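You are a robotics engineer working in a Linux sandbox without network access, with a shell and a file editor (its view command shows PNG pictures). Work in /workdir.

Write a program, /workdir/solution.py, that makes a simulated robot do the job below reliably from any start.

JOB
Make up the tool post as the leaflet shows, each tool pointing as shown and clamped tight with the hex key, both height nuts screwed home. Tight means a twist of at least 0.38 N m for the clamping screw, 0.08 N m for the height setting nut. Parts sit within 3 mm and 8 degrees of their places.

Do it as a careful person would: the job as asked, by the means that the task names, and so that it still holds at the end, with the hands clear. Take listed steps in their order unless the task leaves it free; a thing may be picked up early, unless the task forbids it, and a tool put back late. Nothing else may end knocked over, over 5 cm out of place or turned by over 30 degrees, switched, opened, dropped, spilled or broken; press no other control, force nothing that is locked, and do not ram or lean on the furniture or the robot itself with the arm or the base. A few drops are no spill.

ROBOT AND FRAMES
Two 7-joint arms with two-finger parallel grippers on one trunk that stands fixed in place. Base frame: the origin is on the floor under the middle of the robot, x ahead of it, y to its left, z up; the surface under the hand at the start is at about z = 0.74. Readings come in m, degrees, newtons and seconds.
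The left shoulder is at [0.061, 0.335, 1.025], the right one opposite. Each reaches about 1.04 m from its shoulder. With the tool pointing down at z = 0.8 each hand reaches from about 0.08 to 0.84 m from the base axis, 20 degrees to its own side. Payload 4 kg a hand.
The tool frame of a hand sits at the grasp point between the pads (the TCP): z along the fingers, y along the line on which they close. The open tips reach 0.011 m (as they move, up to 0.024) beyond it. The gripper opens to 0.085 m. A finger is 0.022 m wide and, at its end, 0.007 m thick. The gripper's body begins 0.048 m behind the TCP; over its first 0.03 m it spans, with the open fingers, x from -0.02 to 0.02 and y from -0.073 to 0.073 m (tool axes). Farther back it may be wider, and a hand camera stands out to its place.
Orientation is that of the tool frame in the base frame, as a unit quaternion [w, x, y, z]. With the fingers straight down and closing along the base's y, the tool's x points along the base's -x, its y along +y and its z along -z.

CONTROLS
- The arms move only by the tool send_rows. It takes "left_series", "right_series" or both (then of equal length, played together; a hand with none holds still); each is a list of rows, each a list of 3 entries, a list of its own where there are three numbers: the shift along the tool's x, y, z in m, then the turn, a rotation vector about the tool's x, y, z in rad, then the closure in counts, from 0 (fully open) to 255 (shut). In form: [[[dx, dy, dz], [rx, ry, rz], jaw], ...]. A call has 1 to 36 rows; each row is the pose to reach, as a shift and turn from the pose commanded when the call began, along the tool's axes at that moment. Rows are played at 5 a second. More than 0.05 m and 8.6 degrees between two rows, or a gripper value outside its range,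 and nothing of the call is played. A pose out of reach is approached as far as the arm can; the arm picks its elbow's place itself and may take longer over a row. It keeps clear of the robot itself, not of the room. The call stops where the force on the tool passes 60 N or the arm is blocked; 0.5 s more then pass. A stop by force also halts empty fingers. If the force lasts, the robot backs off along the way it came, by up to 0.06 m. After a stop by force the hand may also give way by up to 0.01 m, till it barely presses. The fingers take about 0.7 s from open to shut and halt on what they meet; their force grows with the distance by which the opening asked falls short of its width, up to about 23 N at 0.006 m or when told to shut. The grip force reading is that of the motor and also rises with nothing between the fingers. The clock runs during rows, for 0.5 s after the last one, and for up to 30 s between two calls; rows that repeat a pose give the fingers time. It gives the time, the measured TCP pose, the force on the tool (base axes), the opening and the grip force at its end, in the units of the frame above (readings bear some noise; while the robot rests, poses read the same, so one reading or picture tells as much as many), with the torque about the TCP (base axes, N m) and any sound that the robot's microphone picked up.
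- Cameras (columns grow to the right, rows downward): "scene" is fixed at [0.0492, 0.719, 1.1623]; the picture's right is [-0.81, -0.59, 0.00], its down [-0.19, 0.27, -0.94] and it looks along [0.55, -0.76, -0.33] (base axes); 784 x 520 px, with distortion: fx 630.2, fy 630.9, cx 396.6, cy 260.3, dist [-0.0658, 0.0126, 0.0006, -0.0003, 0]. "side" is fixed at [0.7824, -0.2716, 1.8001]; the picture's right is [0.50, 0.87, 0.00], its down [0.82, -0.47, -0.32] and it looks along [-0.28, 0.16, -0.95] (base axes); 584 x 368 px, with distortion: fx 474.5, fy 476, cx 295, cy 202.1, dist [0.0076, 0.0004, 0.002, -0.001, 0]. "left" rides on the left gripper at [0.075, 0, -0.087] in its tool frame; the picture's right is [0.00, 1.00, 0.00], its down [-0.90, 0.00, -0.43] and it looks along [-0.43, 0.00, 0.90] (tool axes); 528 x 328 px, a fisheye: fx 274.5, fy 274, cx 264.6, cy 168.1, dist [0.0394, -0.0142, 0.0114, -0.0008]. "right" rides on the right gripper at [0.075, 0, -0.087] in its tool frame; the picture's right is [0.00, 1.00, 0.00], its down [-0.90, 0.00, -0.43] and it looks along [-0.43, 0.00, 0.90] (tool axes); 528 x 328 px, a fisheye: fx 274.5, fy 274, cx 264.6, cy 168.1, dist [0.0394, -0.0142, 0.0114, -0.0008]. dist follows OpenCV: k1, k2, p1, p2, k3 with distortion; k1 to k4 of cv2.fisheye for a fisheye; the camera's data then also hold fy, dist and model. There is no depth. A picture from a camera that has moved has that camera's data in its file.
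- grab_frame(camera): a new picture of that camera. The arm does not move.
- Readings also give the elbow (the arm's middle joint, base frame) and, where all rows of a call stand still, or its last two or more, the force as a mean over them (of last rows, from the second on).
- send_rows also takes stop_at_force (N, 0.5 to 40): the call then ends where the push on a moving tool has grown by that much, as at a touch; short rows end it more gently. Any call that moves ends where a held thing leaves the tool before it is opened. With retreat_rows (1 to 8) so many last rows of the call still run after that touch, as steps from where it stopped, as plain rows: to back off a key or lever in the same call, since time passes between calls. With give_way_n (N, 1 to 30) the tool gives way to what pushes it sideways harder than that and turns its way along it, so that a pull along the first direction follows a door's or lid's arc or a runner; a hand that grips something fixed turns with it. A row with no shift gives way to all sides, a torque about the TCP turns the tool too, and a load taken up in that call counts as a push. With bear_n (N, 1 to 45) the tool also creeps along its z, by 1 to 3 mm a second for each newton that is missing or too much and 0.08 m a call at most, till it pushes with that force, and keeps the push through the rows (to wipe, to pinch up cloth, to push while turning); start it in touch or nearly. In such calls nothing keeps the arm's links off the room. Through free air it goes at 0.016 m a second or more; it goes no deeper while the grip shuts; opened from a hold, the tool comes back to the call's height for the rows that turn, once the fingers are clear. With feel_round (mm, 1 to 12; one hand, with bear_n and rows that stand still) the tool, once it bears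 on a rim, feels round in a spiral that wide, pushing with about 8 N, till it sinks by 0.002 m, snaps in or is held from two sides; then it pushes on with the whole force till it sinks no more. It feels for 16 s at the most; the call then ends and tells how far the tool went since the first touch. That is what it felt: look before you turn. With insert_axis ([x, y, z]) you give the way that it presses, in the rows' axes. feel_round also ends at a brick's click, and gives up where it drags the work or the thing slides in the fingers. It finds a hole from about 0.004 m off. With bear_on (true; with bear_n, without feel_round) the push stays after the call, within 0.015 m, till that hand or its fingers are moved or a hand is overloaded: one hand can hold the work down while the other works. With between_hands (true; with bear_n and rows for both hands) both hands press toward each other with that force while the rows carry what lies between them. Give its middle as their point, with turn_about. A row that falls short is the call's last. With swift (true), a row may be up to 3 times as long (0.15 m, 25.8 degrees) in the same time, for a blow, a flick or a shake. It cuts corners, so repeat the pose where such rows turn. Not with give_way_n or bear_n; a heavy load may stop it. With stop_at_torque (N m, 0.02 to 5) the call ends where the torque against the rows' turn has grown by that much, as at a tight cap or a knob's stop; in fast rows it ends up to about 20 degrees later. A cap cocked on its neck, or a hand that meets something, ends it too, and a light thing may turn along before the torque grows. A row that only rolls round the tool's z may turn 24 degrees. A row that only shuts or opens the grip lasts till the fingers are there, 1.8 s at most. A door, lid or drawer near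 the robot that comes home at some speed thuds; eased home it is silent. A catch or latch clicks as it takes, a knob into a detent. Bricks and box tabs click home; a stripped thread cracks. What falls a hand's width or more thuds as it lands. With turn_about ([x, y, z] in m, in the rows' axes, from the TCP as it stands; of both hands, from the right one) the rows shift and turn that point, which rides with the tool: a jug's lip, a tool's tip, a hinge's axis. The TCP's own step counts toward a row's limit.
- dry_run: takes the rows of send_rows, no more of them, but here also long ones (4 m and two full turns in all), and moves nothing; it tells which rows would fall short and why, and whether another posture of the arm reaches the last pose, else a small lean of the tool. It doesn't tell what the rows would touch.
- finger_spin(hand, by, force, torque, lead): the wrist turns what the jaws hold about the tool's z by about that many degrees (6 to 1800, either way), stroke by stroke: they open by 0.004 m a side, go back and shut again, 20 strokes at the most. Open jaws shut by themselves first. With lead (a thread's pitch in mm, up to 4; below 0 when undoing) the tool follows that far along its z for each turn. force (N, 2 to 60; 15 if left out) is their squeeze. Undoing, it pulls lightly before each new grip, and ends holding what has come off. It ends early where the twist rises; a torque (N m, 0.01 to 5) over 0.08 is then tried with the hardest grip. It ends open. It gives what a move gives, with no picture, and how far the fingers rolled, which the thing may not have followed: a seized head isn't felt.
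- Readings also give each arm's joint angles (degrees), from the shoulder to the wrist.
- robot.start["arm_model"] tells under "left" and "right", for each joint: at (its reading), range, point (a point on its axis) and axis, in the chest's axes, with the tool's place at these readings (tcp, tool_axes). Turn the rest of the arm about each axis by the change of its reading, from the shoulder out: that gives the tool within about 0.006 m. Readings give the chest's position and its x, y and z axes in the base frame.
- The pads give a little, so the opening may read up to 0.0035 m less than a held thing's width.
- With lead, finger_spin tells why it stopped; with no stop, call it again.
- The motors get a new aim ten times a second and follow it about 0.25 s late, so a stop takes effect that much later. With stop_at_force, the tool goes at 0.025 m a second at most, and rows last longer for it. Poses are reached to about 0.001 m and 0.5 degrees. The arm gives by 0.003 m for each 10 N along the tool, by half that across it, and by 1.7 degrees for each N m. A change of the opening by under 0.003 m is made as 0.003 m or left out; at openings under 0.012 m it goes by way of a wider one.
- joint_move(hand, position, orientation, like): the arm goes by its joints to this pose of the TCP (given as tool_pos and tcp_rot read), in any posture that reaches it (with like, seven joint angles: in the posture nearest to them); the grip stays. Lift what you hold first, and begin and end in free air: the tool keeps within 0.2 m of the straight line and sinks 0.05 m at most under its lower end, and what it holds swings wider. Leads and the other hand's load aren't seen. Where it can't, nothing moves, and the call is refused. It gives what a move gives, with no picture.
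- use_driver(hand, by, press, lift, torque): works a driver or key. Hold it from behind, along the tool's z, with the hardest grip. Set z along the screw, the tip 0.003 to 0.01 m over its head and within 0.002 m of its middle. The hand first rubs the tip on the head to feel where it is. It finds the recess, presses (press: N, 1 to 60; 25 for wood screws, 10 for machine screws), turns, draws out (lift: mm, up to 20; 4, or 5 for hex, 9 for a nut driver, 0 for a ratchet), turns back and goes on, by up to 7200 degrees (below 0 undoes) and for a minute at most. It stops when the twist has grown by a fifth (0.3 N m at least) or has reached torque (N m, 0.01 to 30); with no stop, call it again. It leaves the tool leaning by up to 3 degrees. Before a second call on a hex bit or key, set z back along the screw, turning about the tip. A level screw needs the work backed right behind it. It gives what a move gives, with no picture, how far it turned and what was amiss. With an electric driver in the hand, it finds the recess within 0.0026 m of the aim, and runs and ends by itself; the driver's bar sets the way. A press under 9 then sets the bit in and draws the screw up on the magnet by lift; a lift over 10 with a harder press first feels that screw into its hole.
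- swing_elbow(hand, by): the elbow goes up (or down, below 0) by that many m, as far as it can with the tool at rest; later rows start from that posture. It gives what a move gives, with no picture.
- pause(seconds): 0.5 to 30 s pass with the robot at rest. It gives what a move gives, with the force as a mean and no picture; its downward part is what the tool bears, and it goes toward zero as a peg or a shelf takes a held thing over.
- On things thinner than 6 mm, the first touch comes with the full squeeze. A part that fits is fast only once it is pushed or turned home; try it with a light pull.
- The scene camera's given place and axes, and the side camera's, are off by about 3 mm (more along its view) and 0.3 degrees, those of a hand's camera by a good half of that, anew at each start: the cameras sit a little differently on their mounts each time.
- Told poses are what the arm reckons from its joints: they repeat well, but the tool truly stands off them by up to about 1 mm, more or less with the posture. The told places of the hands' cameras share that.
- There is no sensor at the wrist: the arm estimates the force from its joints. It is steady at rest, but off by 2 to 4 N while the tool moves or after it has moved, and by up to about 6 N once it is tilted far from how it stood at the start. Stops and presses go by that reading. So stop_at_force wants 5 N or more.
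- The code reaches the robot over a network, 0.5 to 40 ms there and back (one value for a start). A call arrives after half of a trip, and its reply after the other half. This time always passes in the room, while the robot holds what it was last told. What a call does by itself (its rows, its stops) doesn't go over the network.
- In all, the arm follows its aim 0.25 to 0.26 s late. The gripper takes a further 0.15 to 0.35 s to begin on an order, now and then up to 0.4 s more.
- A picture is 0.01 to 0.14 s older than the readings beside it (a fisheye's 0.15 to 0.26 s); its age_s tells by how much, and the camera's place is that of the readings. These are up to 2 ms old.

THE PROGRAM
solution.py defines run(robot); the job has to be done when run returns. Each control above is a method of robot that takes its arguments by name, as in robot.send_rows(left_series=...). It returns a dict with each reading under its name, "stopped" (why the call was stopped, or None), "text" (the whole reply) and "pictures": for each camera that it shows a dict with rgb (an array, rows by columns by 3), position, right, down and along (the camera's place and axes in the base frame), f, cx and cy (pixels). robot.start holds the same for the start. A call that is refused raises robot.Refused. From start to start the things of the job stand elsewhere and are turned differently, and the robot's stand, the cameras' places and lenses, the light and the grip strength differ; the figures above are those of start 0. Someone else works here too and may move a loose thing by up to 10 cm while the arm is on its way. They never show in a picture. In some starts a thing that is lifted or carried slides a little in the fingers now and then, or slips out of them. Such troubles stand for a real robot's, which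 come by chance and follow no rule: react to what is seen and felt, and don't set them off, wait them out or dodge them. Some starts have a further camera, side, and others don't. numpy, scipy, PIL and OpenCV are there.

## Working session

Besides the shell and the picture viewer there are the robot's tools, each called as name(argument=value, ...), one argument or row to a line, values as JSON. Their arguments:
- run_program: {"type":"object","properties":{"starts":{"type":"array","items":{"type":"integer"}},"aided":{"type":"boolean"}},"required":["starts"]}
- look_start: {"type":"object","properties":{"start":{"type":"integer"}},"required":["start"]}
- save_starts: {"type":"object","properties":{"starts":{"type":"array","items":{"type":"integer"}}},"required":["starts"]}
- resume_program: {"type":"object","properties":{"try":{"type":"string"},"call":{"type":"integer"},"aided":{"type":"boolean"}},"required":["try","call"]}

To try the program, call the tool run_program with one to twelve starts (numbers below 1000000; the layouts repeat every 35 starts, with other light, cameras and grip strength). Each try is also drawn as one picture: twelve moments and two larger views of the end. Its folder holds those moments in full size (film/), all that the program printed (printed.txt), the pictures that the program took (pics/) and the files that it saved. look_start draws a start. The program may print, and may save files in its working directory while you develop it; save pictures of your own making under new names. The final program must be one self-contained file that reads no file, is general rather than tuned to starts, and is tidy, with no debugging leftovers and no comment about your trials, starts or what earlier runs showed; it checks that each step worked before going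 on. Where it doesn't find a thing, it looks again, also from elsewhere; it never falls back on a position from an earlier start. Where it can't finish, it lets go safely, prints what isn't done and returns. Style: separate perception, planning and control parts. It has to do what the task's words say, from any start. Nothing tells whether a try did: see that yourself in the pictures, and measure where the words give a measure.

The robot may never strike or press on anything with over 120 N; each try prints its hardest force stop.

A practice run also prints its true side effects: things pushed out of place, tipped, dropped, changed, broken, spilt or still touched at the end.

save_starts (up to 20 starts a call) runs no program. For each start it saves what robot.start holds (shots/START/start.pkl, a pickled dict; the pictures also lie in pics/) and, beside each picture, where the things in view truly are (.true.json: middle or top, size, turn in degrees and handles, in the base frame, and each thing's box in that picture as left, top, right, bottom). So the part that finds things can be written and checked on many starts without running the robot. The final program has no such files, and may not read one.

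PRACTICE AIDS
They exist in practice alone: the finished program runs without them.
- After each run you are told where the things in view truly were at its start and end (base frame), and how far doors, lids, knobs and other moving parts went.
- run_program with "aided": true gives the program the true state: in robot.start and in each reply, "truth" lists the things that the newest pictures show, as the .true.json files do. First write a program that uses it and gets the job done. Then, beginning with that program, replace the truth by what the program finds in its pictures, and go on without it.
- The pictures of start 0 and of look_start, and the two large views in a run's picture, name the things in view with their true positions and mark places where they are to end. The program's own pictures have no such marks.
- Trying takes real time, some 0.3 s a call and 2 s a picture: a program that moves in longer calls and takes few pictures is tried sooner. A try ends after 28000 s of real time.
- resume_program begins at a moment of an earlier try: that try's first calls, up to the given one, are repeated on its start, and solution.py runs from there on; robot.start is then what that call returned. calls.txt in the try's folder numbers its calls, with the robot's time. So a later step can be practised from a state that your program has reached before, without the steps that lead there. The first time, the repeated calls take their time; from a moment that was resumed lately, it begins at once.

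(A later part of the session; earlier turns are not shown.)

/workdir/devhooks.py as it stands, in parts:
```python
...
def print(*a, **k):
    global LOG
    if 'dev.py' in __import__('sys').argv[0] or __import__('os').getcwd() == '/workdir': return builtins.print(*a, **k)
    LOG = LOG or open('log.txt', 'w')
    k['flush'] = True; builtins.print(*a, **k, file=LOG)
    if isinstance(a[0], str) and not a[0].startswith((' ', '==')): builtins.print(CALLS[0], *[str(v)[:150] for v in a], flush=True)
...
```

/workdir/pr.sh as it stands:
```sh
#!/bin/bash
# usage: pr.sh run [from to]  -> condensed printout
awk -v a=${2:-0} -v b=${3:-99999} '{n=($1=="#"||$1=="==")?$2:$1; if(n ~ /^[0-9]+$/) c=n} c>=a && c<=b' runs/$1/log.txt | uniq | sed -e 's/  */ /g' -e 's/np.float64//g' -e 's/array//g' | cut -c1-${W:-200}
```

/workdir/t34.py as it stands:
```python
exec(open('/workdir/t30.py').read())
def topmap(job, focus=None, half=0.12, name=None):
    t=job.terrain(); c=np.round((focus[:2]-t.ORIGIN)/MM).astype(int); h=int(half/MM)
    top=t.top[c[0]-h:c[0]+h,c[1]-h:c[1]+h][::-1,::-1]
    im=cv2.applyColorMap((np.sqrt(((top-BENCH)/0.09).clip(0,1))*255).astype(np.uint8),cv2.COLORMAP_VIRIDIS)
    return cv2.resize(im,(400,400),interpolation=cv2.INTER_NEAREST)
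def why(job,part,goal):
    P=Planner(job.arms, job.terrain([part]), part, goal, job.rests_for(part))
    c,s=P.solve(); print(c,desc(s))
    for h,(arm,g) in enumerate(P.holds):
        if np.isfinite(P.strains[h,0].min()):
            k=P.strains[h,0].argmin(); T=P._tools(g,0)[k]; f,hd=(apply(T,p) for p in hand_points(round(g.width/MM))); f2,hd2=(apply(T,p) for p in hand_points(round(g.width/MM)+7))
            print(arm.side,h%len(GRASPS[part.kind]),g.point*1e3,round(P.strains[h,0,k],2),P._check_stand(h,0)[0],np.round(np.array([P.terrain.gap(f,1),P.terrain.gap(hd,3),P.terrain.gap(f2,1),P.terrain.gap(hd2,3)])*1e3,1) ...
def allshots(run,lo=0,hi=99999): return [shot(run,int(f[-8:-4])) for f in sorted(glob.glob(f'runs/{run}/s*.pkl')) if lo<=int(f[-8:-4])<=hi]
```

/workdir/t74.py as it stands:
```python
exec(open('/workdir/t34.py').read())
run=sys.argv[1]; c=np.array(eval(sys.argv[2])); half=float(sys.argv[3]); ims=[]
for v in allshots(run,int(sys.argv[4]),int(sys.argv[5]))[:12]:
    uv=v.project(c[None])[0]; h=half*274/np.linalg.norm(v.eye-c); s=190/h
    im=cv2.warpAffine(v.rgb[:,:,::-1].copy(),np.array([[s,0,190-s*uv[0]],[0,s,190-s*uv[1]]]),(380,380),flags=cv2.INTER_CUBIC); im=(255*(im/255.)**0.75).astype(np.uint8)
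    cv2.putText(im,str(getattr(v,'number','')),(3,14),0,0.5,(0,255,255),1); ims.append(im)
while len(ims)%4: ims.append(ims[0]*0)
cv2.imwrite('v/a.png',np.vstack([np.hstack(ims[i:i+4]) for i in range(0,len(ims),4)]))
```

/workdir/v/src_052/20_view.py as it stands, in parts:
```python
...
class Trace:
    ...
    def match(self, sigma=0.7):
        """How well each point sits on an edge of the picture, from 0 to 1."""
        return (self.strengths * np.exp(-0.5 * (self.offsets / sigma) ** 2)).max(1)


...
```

```bash
cd /workdir && W=200 ./pr.sh 052_start50 455 775 | grep -v "^ *#" | head -90
```

```text
 456 gauge [-0.4 0.13 -0.08] [ 0.08 -0.01 0.16] 0.7 TRUE [ 1.1 -1.64 -2.13] yaw 30.0 -29 tilt 81 82.1 
 460 plan screw 0.98 pick r g4 tilt45 | place r g4 tilt37
 470 inspect screw [ 0.75 -0.28 -0. ] 0.42 TRUE [ 0.91 -0.99 -1.85] yaw 28.0 -27 tilt 81 82.0 
 470 plan screw 1.03 pick r g4 tilt44 | place r g4 tilt37
 474 hover [-0.83 1.08 -0.02] 0.51 TRUE [ 1.95 -1.7 -1.82] yaw 28.0 -28 tilt 81 82.0 
 476 took 12.9 13.0 42.7 0.72 
 478 gauge [-0.79 0.88 -0.15] [-0.08 0.43 -0.07] 0.67 TRUE [ 1.44 -2.06 -1.62] yaw 28.0 -28 tilt 81 81.6 
 478 plan screw 0.01 place r g4 tilt37
 482 block [-0.07 -0.73 -0. ] 0.7 
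 482 gauge [-0.42 -0.39 -0.65] [ 0.06 -0.11 0.06] 0.73 TRUE [ 1.01 -0.35 -0.81] yaw 165.0 150 tilt 2 0.1 
 484 insert [-25.09 69.42 69.65] 11.15 
 485 felt [-28.27 68.99 62.09] 3.59 
 488 felt [-27.98 69.73 62.2 ] 3.7 
fit the near left screw: the screw did not go in
 492 DRIFT left tool [-1. -0.3 0.5 -1. ]; right holder [ 0.2 -0. 0.2 0. ]
== 492 fit the near left screw 1 t 750.1 wall 1052 cpu 124
 492 plan screw 0.01 place r g4 tilt37
 496 block [-0.26 0.43 0. ] 0.72 
 496 gauge [ 0.77 -0.54 0.55] [-0.13 -0. -0.1 ] 0.67 TRUE [ 1.55 -0.65 -2.34] yaw 180.0 150 tilt 0 0.4 
 498 insert [-26.69 68.94 62.25] 3.75 
 499 felt [-26.56 69.01 62.16] 3.66 
 502 felt [-27.03 69.01 62.22] 3.72 
fit the near left screw: the screw did not go in
== 506 fit the near left screw 2 t 793.8 wall 1131 cpu 124
 506 plan screw 0.01 place r g4 tilt45
 510 slid? 0.57 0.63 
 510 gauge [1.31 0.87 0.46] [-0.05 -0.36 -0.05] 0.57 TRUE [ 0.06 2.65 -2.68] yaw 166.0 88 tilt 83 82.2 
 515 plan screw 10.03 pick l g21 tilt0 | put l g21 tilt0 @[ 0.51 -0.09 0.74] | pick r g4 tilt45 | place r g4 tilt37
 525 inspect screw [-0.42 -0.03 -0.06] 0.46 TRUE [ 1.32 -2.3 -1.85] yaw -25.0 152 tilt 80 82.0 
 525 plan screw 9.58 pick l g21 tilt0 | put l g21 tilt0 @[ 0.51 -0.09 0.74] | pick r g4 tilt45 | place r g4 tilt37
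 529 hover [ 0.39 -0.58 0.01] 0.57 TRUE [ 0.85 -1.7 -1.86] yaw -25.0 -22 tilt 80 82.0 
 531 took 28.5 28.3 42.5 0.68 
 533 gauge [-0.46 -0.27 -0.14] [-0.69 -0.19 2.38] 0.67 TRUE [ 1.71 -1.06 -1.58] yaw -26.0 -23 tilt 85 82.7 
 533 plan screw 5.98 put l g21 tilt0 @[ 0.51 -0.09 0.74] | pick r g4 tilt45 | place r g4 tilt37
 537 slid? 0.6 0.62 
 537 gauge [0.06 0.08 0.03] [-0.19 -0.02 0.12] 0.6 TRUE [ 2.03 -1.24 -1.35] yaw -33.0 -29 tilt 85 82.1 
 541 plan screw 0.98 pick r g4 tilt45 | place r g4 tilt37
 551 inspect screw [ 2.15 2.05 -0. ] 0.38 TRUE [-0.53 -5.35 -1.84] yaw -86.0 165 tilt 81 82.0 
 551 plan screw 1.07 pick r g4 tilt44 | place r g4 tilt37
 555 hover [ 0.2 -0.64 0.04] 0.21 TRUE [-0.95 -5.15 -1.89] yaw -86.0 -23 tilt 81 82.0 
fit the near left screw: a screw is not where it should be
== 556 fit the near left screw 3 t 875.4 wall 1219 cpu 134
 575 found [] {'screw': 1} 
 592 found on block [] 
 642 gone screw [ 424. -373. 745.47] 
 642 found [('screw', ([501.66, -78.26, 744.25]), (0.48))] {} 
 642 plan screw inf 
 649 inspect screw [2.19 3.15 3.41] 0.41 TRUE [-1.08 -6.13 -4.03] yaw -86.0 150 tilt 81 74.5 
 649 plan screw 1.48 pick r g5 tilt37 | place r g5 tilt37
 649 askew False 
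 655 hover [-0.06 -0.6 0.54] 0.35 TRUE [-0.73 -6.11 -4.32] yaw -86.0 154 tilt 81 73.0 
 657 took 12.9 13.0 42.7 0.48 
 659 slid? 0.49 0.54 
 659 gauge [ 0.33 -0.45 0.04] [-0. 0.3 0.04] 0.49 TRUE [ 1.38 -1.33 -3.77] yaw -77.0 154 tilt 81 73.3 
fit the near left screw: a screw is not where it should be
== 667 fit the near left screw 4 t 1046.1 wall 1410 cpu 181
 688 found [] {'screw': 1} 
 740 gone screw [ 424. -373. 745.47] 
 740 found [('screw', ([398.04, -95.2 , 746.19]), (0.5))] {} 
 740 plan screw 1.0 pick l g4 tilt45 | place l g4 tilt37
 749 inspect screw [ 1.18 -0.88 -0.72] 0.52 TRUE [ 1.02 -0.21 -1.85] yaw 3.0 -119 tilt 81 82.0 
 749 plan screw 0.98 pick l g4 tilt44 | place l g4 tilt37
 753 hover [0.33 1.48 0.13] 0.62 TRUE [ 0.88 -1.78 -1.97] yaw 3.0 61 tilt 81 81.9 
 755 took 12.9 13.0 43.1 0.68 
 757 gauge [-0.66 0.37 -0.2 ] [0.06 0.29 0.05] 0.7 TRUE [ 1.01 -0.98 -2.07] yaw 2.0 62 tilt 80 81.6 
 757 plan screw 0.05 place l g4 tilt37
 761 block [0.02 0.23 0. ] 0.73 
 761 gauge [ 0.1 0.21 -0.18] [ 0.02 -0.19 0.01] 0.85 TRUE [ 0.68 -1.49 1.6 ] yaw 74.0 90 tilt 1 0.4 
 763 insert [-26.3 68.85 58.82] 0.32 
 768 block [-0.82 0.15 0. ] 0.77 
```

```bash
cd /workdir && python3 t74.py 052_start50 "0.5035,-0.081,0.745" 40 541 660 && python3 -c "
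import cv2; im=cv2.imread('v/a.png'); print(im.shape)"
```

```text
(1140, 1520, 3)
```

View /workdir/v/a.png

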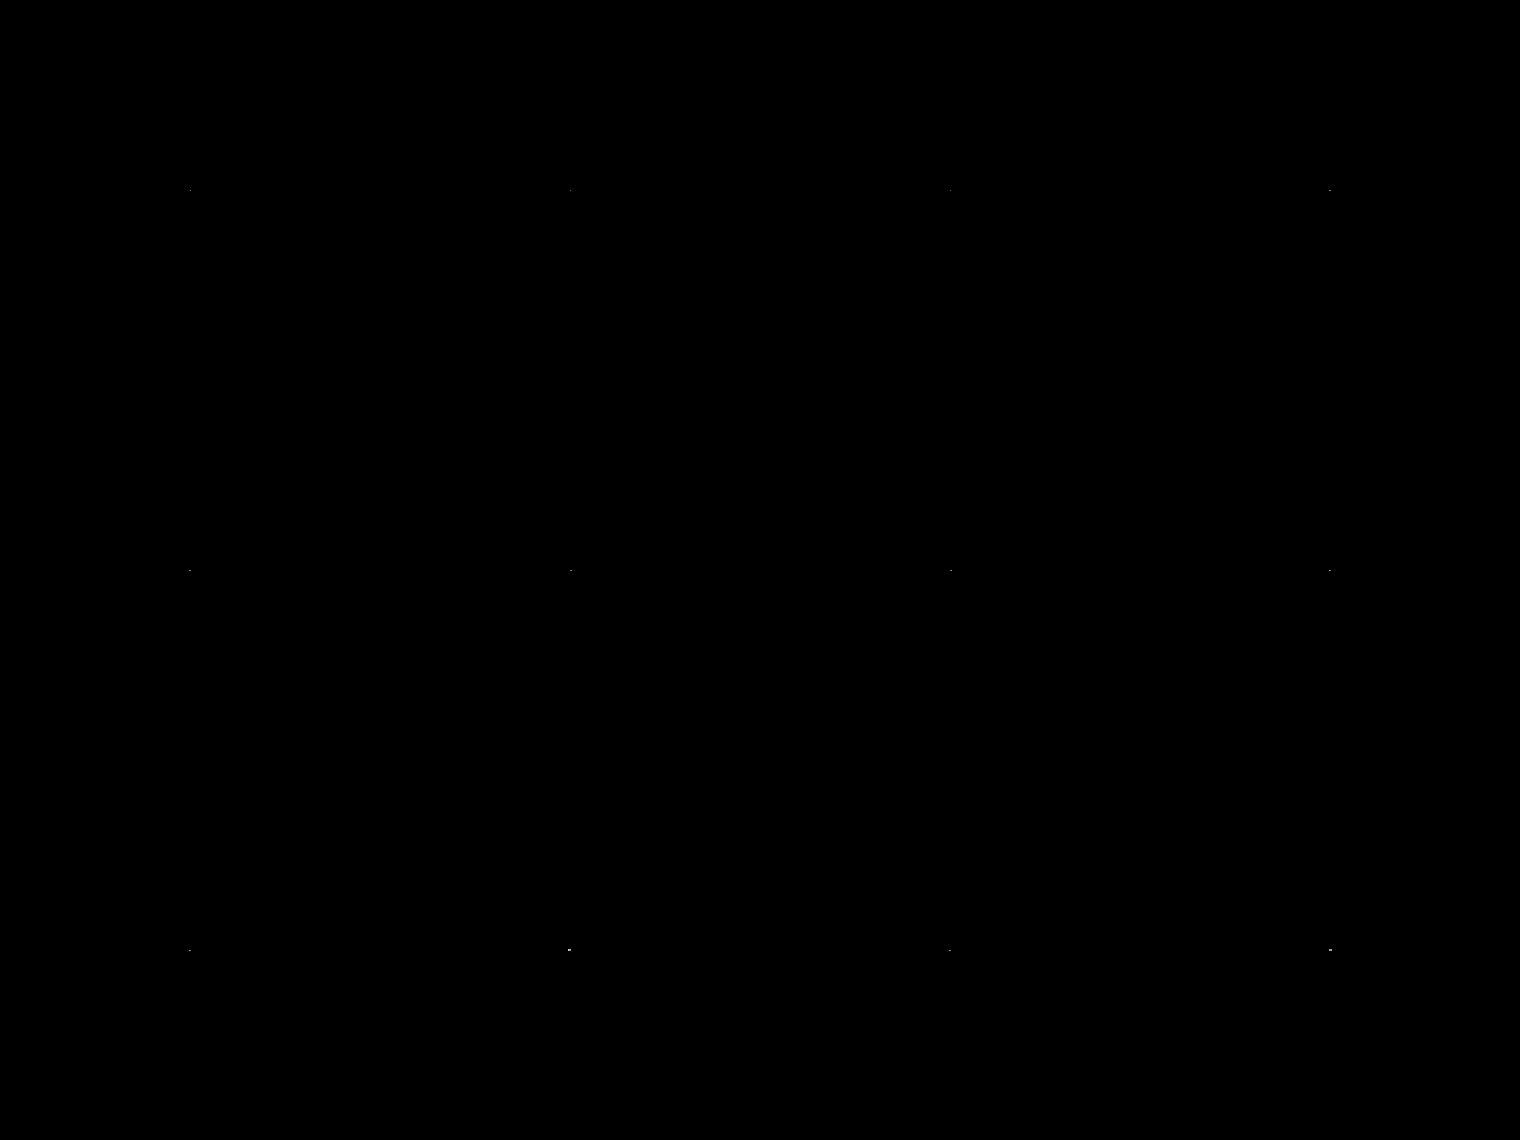

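```bash
cd /workdir && python3 t74.py 052_start50 "0.5035,-0.081,0.745" 0.03 541 660 && python3 -c "
import cv2; im=cv2.imread('v/a.png'); cv2.imwrite('v/a.png',cv2.resize(im,None,fx=0.75,fy=0.75,interpolation=cv2.INTER_AREA))"; cat src/20_view.py
```

```text
# ======================================================================================================
# Perception
# ======================================================================================================

class Body:
    """A shape at a pose."""

    def __init__(self, shape, T):
        self.shape, self.T = shape, T

    @property
    def middle(self):
        return apply(self.T, self.shape.middle)

    def depth(self, points):
        return self.shape.depth(apply(inverse(self.T), points))

    def hides(self, points, eye):
        back = inverse(self.T)
        return self.shape.hides(apply(back, points), apply(back, eye))


class View:
    """One picture with its camera. `mount` corrects the told pose of the camera, in the camera's own frame."""

    def __init__(self, picture, mount=np.eye(4), screens=()):
        self.rgb = np.asarray(picture['rgb'])
        self.size = np.array(self.rgb.shape[1::-1])
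        self.told = pose(picture['position'], frame(picture['along'], picture['down']))
        self.T = self.told @ mount
        self.focal = np.array([picture['f'], picture.get('fy', picture['f'])], float)
        self.centre = np.array([picture['cx'], picture['cy']], float)
        self.dist = np.array(picture.get('dist', np.zeros(5)), float)
        self.fisheye = picture.get('model') == 'fisheye'
        self.screens = list(screens)
        self.fresh = np.ones(self.rgb.shape[:2], np.uint8)       # 0 where an edge belongs to something known
        self.smooth = cv2.GaussianBlur(self.rgb.astype(np.float32), (0, 0), 0.7)
        grain = np.linalg.norm(np.diff(self.smooth, axis=1), axis=2) / np.sqrt(self.smooth[:, 1:].mean(2) + 20)
        self.faint = max(2.0 * float(np.median(grain)), 0.2)     # the contrast at which an edge counts half

    @property
    def eye(self):
        return self.T[:3, 3]

    def project(self, points):
        c = (np.asarray(points, float) - self.eye) @ self.T[:3, :3]
        k = self.dist
        if self.fisheye:
            r = np.hypot(c[..., 0], c[..., 1]) + 1e-12
            t = np.minimum(np.arctan2(r, c[..., 2]), 1.5)
            t2 = t * t
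            xy = c[..., :2] * (t * (1 + t2 * (k[0] + t2 * (k[1] + t2 * (k[2] + t2 * k[3])))) / r)[..., None]
        else:
            depth = np.maximum(c[..., 2], 1e-3)
            x, y = np.clip(c[..., 0] / depth, -1.3, 1.3), np.clip(c[..., 1] / depth, -1.3, 1.3)
            r2 = x * x + y * y
            g = 1 + r2 * (k[0] + r2 * (k[1] + r2 * k[4]))
            xy = np.stack([x * g + 2 * k[2] * x * y + k[3] * (r2 + 2 * x * x),
                           y * g + k[2] * (r2 + 2 * y * y) + 2 * k[3] * x * y], -1)
        return xy * self.focal + self.centre

    def linearise(self, points):
        """Pixels of the points, and their change with a move of the points (... x 2 x 3)."""
        pixels = self.project(points)
        moved = self.project(np.asarray(points)[..., None, :] + 1e-5 * np.eye(3))
        return pixels, np.swapaxes(moved - pixels[..., None, :], -1, -2) / 1e-5

    def contains(self, pixels, margin=4):
        return ((pixels > margin) & (pixels < self.size - 1 - margin)).all(-1)

    def tint(self):
        """Brightness and warmth of each pixel, as logarithms, with the grey bench at zero."""
        logs = np.log(self.smooth + 5)
        tint = np.dstack([logs.mean(2), logs[..., 0] - logs[..., 2]])
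        upper = tint[:int(0.65 * len(tint)):3, ::3].reshape(-1, 2)
        upper = upper[upper[:, 0] > np.median(upper[:, 0]) - 0.6]
        return tint - np.median(upper[abs(upper[:, 1] - np.percentile(upper[:, 1], 30)) < 0.12], 0).astype(np.float32)

    def warm_spots(self):
        """By how much small spots are warmer than what lies round them."""
        return cv2.dilate(cv2.morphologyEx(self.tint[..., 1], cv2.MORPH_TOPHAT, np.ones((17, 17))), np.ones((2, 2)))

    def sample(self, image, pixels):
        p = np.asarray(pixels, np.float32)
        return cv2.remap(image, p[..., 0], p[..., 1], cv2.INTER_LINEAR, borderMode=cv2.BORDER_REPLICATE)

    def discount(self, bodies, areas=(), tops=()):
        """Mark known bodies and areas, given by their corners, as telling nothing new.

        Of flat slabs, and of the shapes whose `tops` are to be searched, only the edges are marked.
        """
        self.fresh[:] = 1
        rims = [(corners, True) for corners in areas]
        for body in bodies:
            if body.shape in tops:
                for pixel in Trace(body, self, 1).pixels.round().astype(int).tolist():
                    cv2.circle(self.fresh, pixel, 3, 0, -1)
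                continue
            slab = body.shape in SLABS
            if slab:
                corners = apply(body.T, body.shape.solids[0].corners)
                rims += [(corners[face], False) for face in ([0, 2, 6, 4], [1, 3, 7, 5])]
            if body.shape is not REST and self.contains(self.project(body.middle), -150):
                for solid in body.shape.solids[slab:]:
                    outline = cv2.convexHull(self.project(apply(body.T, solid.corners)).astype(np.float32), returnPoints=False)
                    rims.append((apply(body.T, solid.corners[outline[:, 0]]), True))
        for corners, filled in rims:
            rim = np.linspace(corners, np.roll(corners, -1, 0), 40, axis=1).reshape(-1, 3)
            pixels = [np.round(self.project(rim) * 16).astype(np.int32)]
            cv2.polylines(self.fresh, pixels, True, 0, 4, shift=4)
            if filled:
                cv2.fillPoly(self.fresh, pixels, 0, shift=4)

    def hidden(self, points, others=()):
        """Which points the hand or other things hide."""
        hidden, rays = np.zeros(len(points), bool), unit(points - self.eye)
        for body in [*self.screens, *others]:
            near = np.flatnonzero(~hidden & (np.linalg.norm(np.cross(rays, body.middle - self.eye), axis=1) < body.shape.radius))
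            for first in range(0, len(near), 5000):
                hidden[near[first:first + 5000]] = body.hides(points[near[first:first + 5000]], self.eye)
        return hidden


class Trace:
    """The visible edges of a body in one view, and the picture's edges found across each of their points."""

    def __init__(self, body, view, reach, others=()):
        points, tangents = body.shape.edges(apply(inverse(body.T), view.eye))
        points, tangents = apply(body.T, points), tangents @ body.T[:3, :3].T
        pixels, slopes = view.linearise(points)
        along = np.einsum('nij,nj->ni', slopes, tangents)
        length = np.linalg.norm(along, axis=1) * body.shape.step
        keep = view.contains(pixels) & (length > 0.2 * body.shape.step * np.linalg.norm(slopes[:, 0], axis=1))
        keep[keep] = ~view.hidden(points[keep], others)
        self.points, self.pixels, self.length = points[keep], pixels[keep], length[keep]
        along = unit(along[keep])
        self.normals = np.c_[-along[:, 1], along[:, 0]]
        self.slopes = np.einsum('ni,nij->nj', self.normals, slopes[keep])
        self.offsets, self.strengths = np.zeros((2, len(self.points), 3))
        if len(self.points):
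            self._search(view, along, reach)

    def _search(self, view, along, reach):
        steps = np.arange(-math.ceil(reach) - 1.5, math.ceil(reach) + 2, 0.5)
        line = self.pixels[:, None] + steps[:, None] * self.normals[:, None]
        before, at, after = (view.sample(view.smooth, line + k * along[:, None]) for k in (-1.2, 0, 1.2))
        profile = (before + at + after) / 3
        across = np.linalg.norm(profile[:, 2:] - profile[:, :-2], axis=2)
        lengthwise = np.linalg.norm(after - before, axis=2)[:, 1:-1] / 2.4
        contrast = (across - lengthwise) / np.sqrt(profile[:, 1:-1].mean(2) + 20)
        a, b, c = across[:, :-2], across[:, 1:-1], across[:, 2:]
        peaks = np.where((b >= a) & (b > c), contrast[:, 1:-1].clip(0), 0)
        places = steps[2:-2] + 0.25 * (a - c) / np.minimum(a - 2 * b + c, -1e-6)
        best = np.argsort(-peaks, axis=1)[:, :3]
        strength = np.take_along_axis(peaks, best, 1)
        self.offsets = np.take_along_axis(places, best, 1).clip(-50, 50)
        self.strengths = strength ** 2 / (strength ** 2 + view.faint ** 2)

    def pull(self, moved, sigma):
        """For points that have moved so far across their edges: where the picture wants each, and how firmly."""
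        share = self.strengths * np.exp(-0.5 * ((self.offsets - moved[:, None]) / sigma) ** 2)
        total = share.sum(1)
        return (share * self.offsets).sum(1) / (total + 1e-9), total / (total + 0.25) * np.minimum(self.length, 3) / 3

    def match(self, sigma=0.7):
        """How well each point sits on an edge of the picture, from 0 to 1."""
        return (self.strengths * np.exp(-0.5 * (self.offsets / sigma) ** 2)).max(1)


class Freedom:
    """Up to six unknowns of a fit: a shift and a turn along the axes of the frame `where`, with their spreads."""

    def __init__(self, where, shift_mm, turn_degrees):
        self.where = where
        self.spread = np.r_[np.broadcast_to(shift_mm, 3) * MM, np.radians(np.broadcast_to(turn_degrees, 3))] + 1e-7
        self.value = np.zeros(6)

    @property
    def local(self):
        return pose(self.value[:3], spin(self.value[3:]))

    def motion(self, where=None):
        where = self.where if where is None else where
        return where @ self.local @ inverse(where)

    def slopes(self, trace, where):
        arm = trace.points - apply(where, self.value[:3])
        return np.c_[trace.slopes @ where[:3, :3], np.cross(arm, trace.slopes) @ where[:3, :3]]


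class Link:
    """A body seen in a view, with the freedoms that move the body and those that move the camera on its mount."""

    def __init__(self, body, view, body_moves=(), camera_moves=(), others=()):
        self.body, self.view, self.others = body, view, others
        self.body_moves, self.camera_moves = body_moves, camera_moves
        self.body_start, self.view_start = body.T, view.T

    def update(self):
        self.body.T, self.view.T = self.body_start, self.view_start
        for freedom in self.body_moves:
            self.body.T = freedom.motion() @ self.body.T
        for freedom in self.camera_moves:
            self.view.T = freedom.motion(self.frame_of(freedom)) @ self.view.T

    def frame_of(self, freedom):
        return self.view_start if freedom.where is None else freedom.where


EDGE_NOISE = 0.6    # pixels


def adjust(links, reaches=(5, 3, 2, 1.5)):
    """Move bodies and cameras until the edges of the shapes lie on those in the pictures. Gives the covariance."""
    freedoms = list({id(f): f for link in links for f in [*link.body_moves, *link.camera_moves]}.values())
    column = {id(f): slice(6 * i, 6 * i + 6) for i, f in enumerate(freedoms)}
    spread = np.concatenate([f.spread for f in freedoms])
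    for reach in reaches:
        traces, rows = [], []
        for link in links:
            trace = Trace(link.body, link.view, reach, link.others)
            J = np.zeros((len(trace.points), len(spread)))
            for f in link.body_moves:
                J[:, column[id(f)]] += f.slopes(trace, f.where)
            for f in link.camera_moves:
                J[:, column[id(f)]] -= f.slopes(trace, link.frame_of(f))
            traces.append(trace)
            rows.append(J * spread)
        start = np.concatenate([f.value for f in freedoms]) / spread
        step = np.zeros(len(spread))
        for sigma in np.geomspace(reach * 0.6, max(reach * 0.3, 0.6), 5):
            H, g = np.eye(len(spread)), -start
            for trace, J in zip(traces, rows):
                target, weight = trace.pull(J @ step, sigma)
                weighted = J.T * weight / max(sigma, EDGE_NOISE) ** 2
                H, g = H + weighted @ J, g + weighted @ target
            step = np.linalg.solve(H, g)
        for f in freedoms:
            f.value = f.value + (step * spread)[column[id(f)]]
        for link in links:
            link.update()
    return np.linalg.inv(H) * np.outer(spread, spread)
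```

View /workdir/v/a.png

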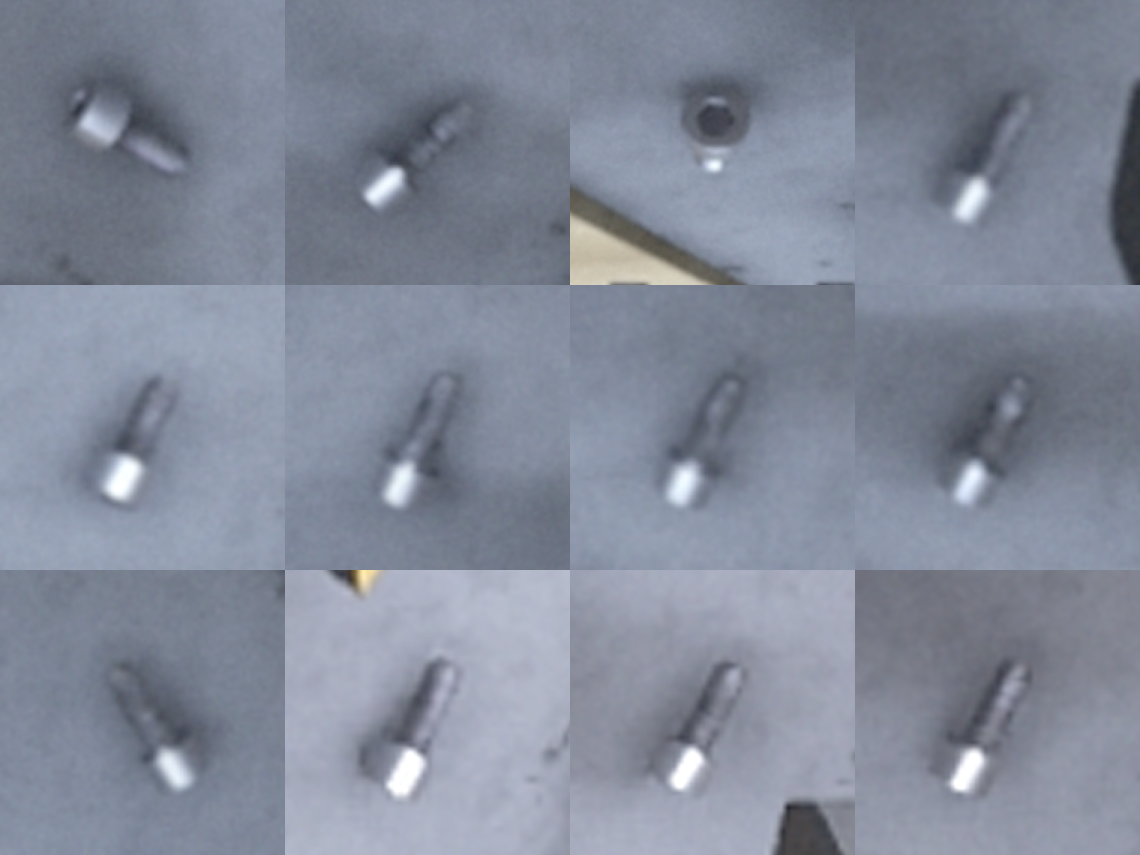

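```bash
cd /workdir && python3 - <<'EOF'
import glob,re,pickle,numpy as np
rows=[]
for f in sorted(glob.glob('runs/05[0-2]_*/log.txt')):
    for l in open(f):
        m=re.match(r'\s+(\d+) inspect screw \[[^\]]*\] ([\d.]+) TRUE \[([^\]]*)\] yaw (\S+) (\S+) tilt (\S+) (\S+)',l)
        if m and 70<float(m[6])<90:
            e=np.array([float(x) for x in m[3].split()])+[0,0,1.83]
            rows.append((f[5:-8],int(m[1]),float(m[2]),e,float(m[7])))
print(len(rows))
for r in rows: print(r[0],r[1],r[2],np.round(r[3],1),r[4],'BAD' if np.linalg.norm(r[3])>3.2 else '')
EOF
sed -n 90,276p src/46_plan.py
```

```text
116
050_start12 762 0.56 [ 1.2  0.9 -0. ] 82.0 
050_start12 880 0.52 [ 0.9 -0.2  0. ] 82.0 
050_start12 905 0.54 [ 0.6  0.8 -0. ] 82.0 
050_start23 544 0.52 [ 0.2  2.7 -0. ] 82.0 
050_start23 559 0.47 [-0.4 -0.2  0. ] 82.0 
050_start23 601 0.64 [-0.4  2.8  8.9] 82.0 BAD
050_start23 636 0.5 [-1.6  0.9 -0. ] 82.0 
050_start23 709 0.52 [-0.8 -1.1 -0. ] 82.0 
050_start23 732 0.53 [-0.2 -0.4 -0. ] 82.0 
050_start23 804 0.49 [ 0.2 -0.4 -0. ] 82.0 
050_start23 826 0.51 [ 0.6 -0.1 -0. ] 82.0 
050_start24 381 0.47 [-0.3  2.3 -0. ] 82.0 
050_start24 419 0.51 [ 0.2 -1.4 -0. ] 82.0 
050_start24 460 0.48 [ 1.2  1.1 -0. ] 82.0 
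050_start24 540 0.46 [ 0.8  3.  -0. ] 82.0 
050_start24 563 0.53 [ 1.3  0.2 -0. ] 82.0 
051_start26 500 0.47 [ 2.  -0.2  0. ] 82.0 
051_start26 541 0.59 [-0.7 -0.4 -0. ] 82.0 
051_start26 564 0.59 [ 1.1  1.2 -0. ] 82.0 
051_start26 608 0.48 [ 1.1  0.2 -0. ] 82.0 
051_start26 653 0.46 [ 2.4  0.7 -0. ] 82.0 
051_start26 690 0.46 [-2.1 -2.  -0. ] 82.0 
051_start26 773 0.46 [ 0.4  0.8 -0. ] 82.0 
051_start26 825 0.49 [ 0.7  2.  -0. ] 82.0 
051_start28 545 0.6 [ 0.2  1.5 -0. ] 82.0 
051_start29 488 0.53 [-0.8  0.1 -0. ] 82.0 
051_start29 531 0.53 [ 0.9 -1.3  0. ] 82.0 
051_start29 552 0.63 [ 1.2 -0.4  0. ] 82.0 
051_start29 595 0.49 [ 0.1  0.5 -0. ] 82.0 
051_start30 410 0.49 [-2.9 -0.6 -0. ] 82.0 
051_start30 433 0.49 [ 0.9 -0.2 -0. ] 82.0 
051_start30 475 0.6 [-0.9 -1.2 -0. ] 82.0 
051_start30 508 0.6 [-0.8 -1.  -0. ] 82.0 
051_start30 593 0.57 [-1.  -1.6 -0. ] 82.0 
051_start30 721 0.48 [ 1.4  0.2 -0. ] 82.0 
051_start31 389 0.43 [-0.2 -0.8  0. ] 82.0 
051_start31 437 0.42 [ 1.1 -2.9 -0. ] 82.0 
051_start31 560 0.43 [-0.7 -0.8 -0. ] 82.0 
051_start32 400 0.45 [ 0.4  0.1 -0. ] 82.0 
051_start32 423 0.51 [ 0.3  0.3 -0. ] 82.0 
051_start32 467 0.54 [-0.7  0.6 -0. ] 82.0 
051_start33 456 0.45 [ 1.9 -0.6 -0. ] 82.0 
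051_start33 498 0.41 [-3.6 -0.2 -0. ] 82.0 BAD
051_start33 581 0.49 [ 0.4 -0.6 -0. ] 82.0 
051_start33 589 0.51 [-0.8  1.7 -0. ] 82.0 
051_start34 697 0.39 [-0.8 -1.  -0. ] 82.0 
051_start34 712 0.47 [-1.2 -0.2 -0. ] 82.0 
051_start34 729 0.4 [-1.3 -1.1 -0. ] 82.0 
051_start34 823 0.42 [-0.3 -0.2 -0. ] 82.0 
051_start34 846 0.37 [-4.4 -2.9 -0. ] 82.0 BAD
051_start34 929 0.43 [-0.3 -0.6 -0. ] 82.0 
051_start34 974 0.42 [ 0.8  0.8 -0. ] 82.0 
051_start34 1055 0.45 [-2.7 -0.6 -0. ] 82.0 
051_start34 1095 0.5 [-2.2 -0.1 -0. ] 82.0 
051_start34 1137 0.46 [-0.2  2.1 -0. ] 82.0 
051_start34 1231 0.46 [-0.1  0.5 -0. ] 82.0 
051_start34 1323 0.51 [-0.3 -0.4 -0. ] 82.0 
051_start34 1415 0.47 [-0.3  0.2 -0. ] 82.0 
051_start34 1507 0.46 [-0.5  1.  -0. ] 82.0 
051_start34 1599 0.52 [-0.5  1.1 -0. ] 82.0 
051_start34 1691 0.51 [-0.2  1.6 -0. ] 82.0 
052_start1 524 0.46 [-0.6 -0.6 -0. ] 82.0 
052_start1 546 0.46 [ 1.6 -1.4 -0. ] 82.0 
052_start1 588 0.47 [ 1.7 -0.7 -0. ] 82.0 
052_start1 611 0.46 [ 2.  -1.7 -0. ] 82.0 
052_start1 656 0.54 [ 1.  -1.6  0. ] 82.0 
052_start1 698 0.56 [-0.6  0.  -0. ] 82.0 
052_start16 580 0.55 [ 1.  -1.9 -0. ] 82.0 
052_start16 602 0.55 [ 1.2 -2.  -0. ] 82.0 
052_start16 644 0.5 [ 1.9 -1.3 -0. ] 82.0 
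052_start16 667 0.41 [ 1.2 -1.6 -0. ] 82.0 
052_start27 504 0.56 [-1.2 -1.6 -0. ] 82.0 
052_start27 527 0.56 [-1.3 -3.1 -0. ] 82.0 BAD
052_start27 596 0.59 [-1.9 -3.2 -0. ] 82.0 BAD
052_start27 645 0.48 [ 0.  -2.1  0. ] 82.0 
052_start27 866 0.44 [-2.3 -0.5 -0. ] 82.0 
052_start27 892 0.4 [-1.6  0.9 -0. ] 82.0 
052_start46 551 0.49 [-2.1  0.2  0. ] 82.0 
052_start46 574 0.46 [ 1.3  0.  -0. ] 82.0 
052_start46 614 0.44 [-2.9  0.8 -0. ] 82.0 
052_start46 670 0.56 [ 0.9  0.8 -0. ] 82.0 
052_start46 692 0.47 [-0.4  0.3 -0. ] 82.0 
052_start46 733 0.45 [-0.7  1.5 -0. ] 82.0 
052_start49 433 0.52 [ 0.2 -2.7 -2.1] 70.9 BAD
052_start49 479 0.18 [-67.4  -3.1  -9. ] 82.0 BAD
052_start49 558 0.54 [-0.6 -2.8  0. ] 82.0 
052_start49 652 0.53 [-0.4 -1.5 -0. ] 82.0 
052_start49 699 0.4 [-0.7 -3.  -0. ] 82.0 
052_start49 744 0.45 [ 1.4 -0.7  0. ] 82.0 
052_start49 784 0.47 [ 1.5  0.1 -0. ] 82.0 
052_start49 839 0.45 [ 0.7  0.2 -0. ] 82.0 
052_start50 444 0.5 [ 1.2 -0.2 -0. ] 82.0 
052_start50 470 0.42 [ 0.9 -1.  -0. ] 82.0 
052_start50 525 0.46 [ 1.3 -2.3 -0. ] 82.0 
052_start50 551 0.38 [-0.5 -5.4 -0. ] 82.0 BAD
052_start50 649 0.41 [-1.1 -6.1 -2.2] 74.5 BAD
052_start50 749 0.52 [ 1.  -0.2 -0. ] 82.0 
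052_start50 855 0.46 [ 0.9 -1.4  0. ] 82.0 
052_start50 878 0.44 [ 1.  -1.2 -0. ] 82.0 
052_start50 919 0.4 [ 1.1 -0.3 -0. ] 82.0 
052_start60 574 0.44 [-0.2  0.2 -0. ] 82.0 
052_start60 618 0.49 [1.8 2.3 1.4] 74.8 BAD
052_start60 696 0.41 [ 0.5  1.9 -0. ] 82.0 
052_start63 520 0.49 [-2.7 -0.6 -0. ] 82.0 
052_start63 558 0.48 [-0.1 -2.2 -0. ] 82.0 
052_start63 641 0.49 [ 2.3 -0.3 -0. ] 82.0 
052_start63 683 0.44 [ 0.8 -2.  -0. ] 82.0 
052_start63 709 0.43 [ 0.6  0.3 -0. ] 82.0 
052_start67 419 0.5 [-0.5 -1.2  0. ] 67.3 
052_start67 461 0.54 [-0.3 -0.4 -0. ] 82.0 
052_start67 505 0.49 [-1.3  0.9  0. ] 82.0 
052_start67 588 0.42 [ 0.6  0.8 -0. ] 82.0 
052_start69 680 0.55 [ 0.4 -1.4 -0. ] 82.0 
052_start69 729 0.43 [ 0.8 -1.4 -0. ] 82.0 
052_start69 752 0.47 [ 1.7 -0.9 -0. ] 82.0 
052_start69 833 0.43 [-2.2 -1.9 -0. ] 82.0 
    """

    PUT, PASS = 5.0, 6.0

    def __init__(self, arms, terrain, part, goal, rests):
        self.terrain, self.kind, self.goal, self.failures = terrain, part.kind, goal, part.failures
        self.holds = [(arm, grasp) for arm in arms for grasp in GRASPS[part.kind]]
        self.stands = [part.T, *goal.places, *rests]
        self.first_spot = 1 + len(goal.places)
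        self.twins = np.array([labellings(part.kind, T) for T in self.stands])
        self.twins[1:self.first_spot] = np.array(goal.places)[:, None]
        self.strains = np.array([self._strains(arm, grasp) for arm, grasp in self.holds])
        holder = next((arm for arm in arms if arm.held is part), None)
        self.source = self.holds.index((holder, holder.grasp)) if holder else len(self.holds)
        self.checked = {}

    def _tools(self, grasp, stand):
        lead = self.goal.leads.get(grasp, np.eye(4)) if 0 < stand < self.first_spot else np.eye(4)
        return self.twins[stand] @ lead @ grasp.T

    def _strains(self, arm, grasp):
        tools = self.twins @ grasp.T
        tools[1:self.first_spot] = [self._tools(grasp, stand) for stand in range(1, self.first_spot)]
        possible = (tools[..., 2, 2] < -0.1) & (abs(tools[..., 2, 1]) < 0.55)
        possible &= self.twins[..., 2, 2] > (0.85 if grasp.hanging else -2)
        possible[1:self.first_spot, 1:] = False
        possible[1:self.first_spot] &= grasp in self.goal.leads and self.goal.arm in (None, arm)
        possible[self.first_spot:] &= tools[self.first_spot:, :, 2, 2] < -0.45
        before = tools.copy()
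        before[..., :3, 3] += 0.035 * Z
        before[1:self.first_spot, :, :3, 3] += self.goal.via - 0.035 * Z
        strains = np.full(possible.shape, np.inf)
        strains[possible] = (np.maximum(arm.reach.strain(tools[possible]), arm.reach.strain(before[possible]))
                             + 2 * abs(tools[possible][:, 2, 1]))
        return strains

    def _check_stand(self, hold, stand):
        grasp, tools, best = self.holds[hold][1], self._tools(self.holds[hold][1], stand), (np.inf, None)
        for twin in np.argsort(self.strains[hold, stand]):
            if self.strains[hold, stand, twin] < best[0]:
                cost = self.strains[hold, stand, twin] + self.terrain.crowding(tools[twin], grasp.width, grasp.width + SLACK)
                best = min(best, (cost, self.twins[stand, twin]), key=lambda item: item[0])
        return best

    def _may_pass(self, first, second):
        return (first[0] is not second[0] and np.linalg.norm(first[1].point - second[1].point) > 0.04
                and first[1].T[:3, 2] @ second[1].T[:3, 2] < 0.6 and self.kind in (TOOLS, KEYS))

    def solve(self):
        """The cost and the steps; an infinite cost and no steps if there is no way."""
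        n, m = len(self.holds), len(self.stands)
        tolls, extras = np.full((2, n + m, n + m), np.inf)
        tolls[n:, :n] = [0.01 + grasp.cost + 3 * self.failures[grasp] for _, grasp in self.holds]
        tolls[n + 1:n + self.first_spot] = np.inf
        tolls[:n, n + 1:] = np.where(np.arange(1, m) < self.first_spot, 0.01, self.PUT)
        tolls[:n, :n] = [[self.PASS + b[1].cost if self._may_pass(a, b) else np.inf for b in self.holds] for a in self.holds]
        extras[:n, n:], extras[n:, :n], extras[:n, :n] = self.strains.min(2), self.strains.min(2).T, 0
        for hold, stand in np.argwhere(np.isfinite(extras[:n, n:n + self.first_spot])):
            self._check(hold, n + stand, extras)
        for _ in range(1500):
            costs, before = csgraph.dijkstra(csgraph.csgraph_from_dense(tolls + extras, null_value=np.inf),
                                             indices=self.source, return_predecessors=True)
            path = [n + 1 + costs[n + 1:n + self.first_spot].argmin()]
            if np.isinf(costs[path[0]]):
                break
            while path[0] != self.source:
                path.insert(0, before[path[0]])
            edges = list(zip(path, path[1:]))
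            if not sum(self._check(*sorted(edge), extras) for edge in edges):
                return costs[path[-1]], [self._step(*edge) for edge in edges]
        return np.inf, []

    def _check(self, hold, other, extras):
        """Find the true cost of an edge; tells whether that was still to do."""
        if (hold, other) in self.checked:
            return False
        n = len(self.holds)
        cost, self.checked[hold, other] = (self._check_stand(hold, other - n) if other >= n else
                                           meeting(*self.holds[hold], *self.holds[other], self.terrain))
        extras[hold, other] = extras[other, hold] = cost
        return True

    def _step(self, source, target):
        n = len(self.holds)
        action = 'pick' if source >= n else 'pass' if target < n else 'place' if target < n + self.first_spot else 'put'
        return Step(action, *self.holds[target if target < n else source], self.checked[tuple(sorted((source, target)))])


def plan_makeshift(arms, part, terrain):
    """The best way to get hold of a part at all, only to put it down in the open; None if there is none."""
    grasps = list(makeshift_grasps(part.kind, part.T))
    if not grasps:
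        return None
    tools = part.T @ np.array([grasp.T for grasp in grasps])
    above = tools.copy()
    above[:, 2, 3] += 0.035
    costs = np.array([grasp.cost + sum(count for failed, count in part.failures.items()
                                       if np.linalg.norm(failed.point - grasp.point) < 0.01) for grasp in grasps])
    costs = np.array([costs + np.maximum(arm.reach.strain(tools), arm.reach.strain(above)) for arm in arms])
    best = (np.inf, None)
    for side, k in zip(*np.unravel_index(np.argsort(costs, None), costs.shape)):
        grasp = grasps[k]
        if costs[side, k] >= best[0]:
            break
        cost = costs[side, k] + terrain.crowding(tools[k], grasp.width, grasp.width + SLACK)
        if cost < best[0] and comes_free(part, grasp):
            best = cost, Step('pick', arms[side], grasp, part.T)
    return best[1]


def comes_free(part, grasp):
    """Whether the open hand clears the part itself, on its way down to a grasp."""
    points, up = np.vstack(hand_points(round((grasp.width + SLACK) / MM))), -downhill(part.T @ grasp.T)
    return all(part.depth(apply(part.T @ grasp.T, points) + height * up).min() > 0.001 for height in (0, 0.01, 0.02, 0.03))


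def plan_set_down(arm, terrain, spots):
    """A pose of the tool that has the held part on one of the spots, as flat as can be and easy to pick up again."""
    part, load, choices = arm.held, load_of(arm), []
    ring = np.array([radius * level(a) + 0.05 * Z for radius in (0.06, 0.09, 0.12) for a in range(0, 360, 20)])
    tilts = [rot(Y, pitch) @ rot(X, roll) @ DOWN for pitch in range(-60, 61, 15) for roll in (0, -20, 20)]
    for spot in spots:
        hemmed, brink = terrain.gap(spot + ring, 0) < 0, spot[0] < terrain.front + 0.08
        again = np.linalg.norm((spot - part.middle)[:2]) < 0.05
        drawbacks = 3 * hemmed + 3 * brink + 2 * again + min(arm.reach.strain(pose(spot + 0.04 * X, DOWN)), 4)
        for tilt in (arm.T[:3, :3], *tilts):
            middle = tilt @ apply(arm.grip, part.shape.middle)
            height = middle[2] - (load @ tilt[2]).min()
            poses = [turned(pose(spot + (height + 0.002) * Z - middle, tilt), rot(Z, yaw), spot) for yaw in range(0, 360, 30)]
            strains = arm.reach.strain(poses) + arm.reach.strain([shifted(T, 0.03 * Z) for T in poses])
            choices += zip(drawbacks + height / 0.004 + angle(tilt[2], arm.T[2, :3]) / 60 + strains, poses)
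    choices = sorted((choice for choice in choices if np.isfinite(choice[0])), key=lambda choice: choice[0])[:150]
    costs = [cost + min(terrain.crowding(T, arm.width + 0.014), 20) for cost, T in choices]
    return choices[np.argmin(costs)][1] if choices else None


def push_ways(part, terrain, skin, floor):
    """The ways in which a part can be slid, well behind the bench's front edge: each shift, and the room that it gains."""
    core = np.maximum(skin - 0.0015 * unit(skin - part.middle), floor * Z - X - Y)
    if part.kind in (TOOLS, KEYS) and not terrain.covered(core).all():
        core = core[~terrain.covered(core)]
    room = cv2.distanceTransform((terrain.top < floor + 0.003).astype(np.uint8), cv2.DIST_L2, 5).clip(0, 30)
    brink = min(terrain.front + 0.03, skin[:, 0].min())
    for way in map(level, range(0, 360, 15)):
        ends = list(itertools.takewhile(
            lambda d: terrain.gap(core + d * way, 0) > -0.002 and (skin + d * way)[:, 0].min() > brink,
            np.arange(0.004, 0.05, 0.004)))[2:]
        rooms = [terrain.read(room, skin + d * way) for d in ends]
        gains = [r.min() + r.mean() + 50 * d for r, d in zip(rooms, ends)]
        if ends:
            yield (ends[np.argmax(gains)] + 0.004) * way, max(gains)


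def plan_push(arms, part, terrain, whole):
    """A short push with the shut fingers that brings a part into the open and within reach; None if there is none.

    The terrain is given without the part and with it. Gives the arm, where it starts, the shift, and whether the fingers
    have to drag the part by its top, for want of room beside it.
    """
    skin = apply(part.T, part.shape.skin)
    floor = max(skin[:, 2].min(), np.percentile(terrain.read(terrain.top, skin), 25))
    crown = skin[skin[:, 2] > skin[:, 2].max() - MM].mean(0)
    leans = [0 * X, *(lean * level(a) for lean in (0.45, 0.75) for a in range(0, 360, 45))]
    best = (np.inf, None)

    def beyond_reach(point):
        return max(0.0, min(np.linalg.norm((point - arm.reach.shoulder)[:2]) for arm in arms) - 0.66)

    for shift, gain in push_ways(part, terrain, skin, floor):
        gain += 600 * (beyond_reach(part.middle) - beyond_reach(part.middle + shift))
        way, across = unit(shift), unit(np.cross(Z, shift))
        back = (skin[abs((skin - part.middle) @ across) < 0.008] @ way).min()
        for yaw, lean in itertools.product(range(0, 360, 90), leans):
            R = spin(lean) @ rot(Z, heading(way) + yaw) @ DOWN
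            points = hand_points(0)[0] @ R.T
            points = points[points[:, 2] < points[:, 2].min() + 0.003]
            beside = pose((back - 0.004 - (points @ way).max()) * way + (floor + 0.002 - points[:, 2].min()) * Z
                          + (part.middle - points.mean(0)) @ across * across, R)
            upon = pose(crown + 0.002 * Z - points[points[:, 2] < points[:, 2].min() + MM].mean(0), R)
            for arm, (start, drag) in itertools.product(arms, ((beside, False), (upon, True))):
                path = [shifted(start, t * shift) for t in np.linspace(0, 1, 5)]
                cost = (arm.reach.strain([shifted(start, 0.035 * Z), *path]).max() + np.linalg.norm(lean) + 4 * drag
                        - gain / 4)
                if cost < best[0]:
                    cost += (terrain if drag else whole).crowding(start, 0.0) + max(terrain.crowding(T, 0.0) for T in path)
                    best = min(best, (cost, (arm, start, shift, drag)), key=lambda item: item[0])
    return best[1]
```

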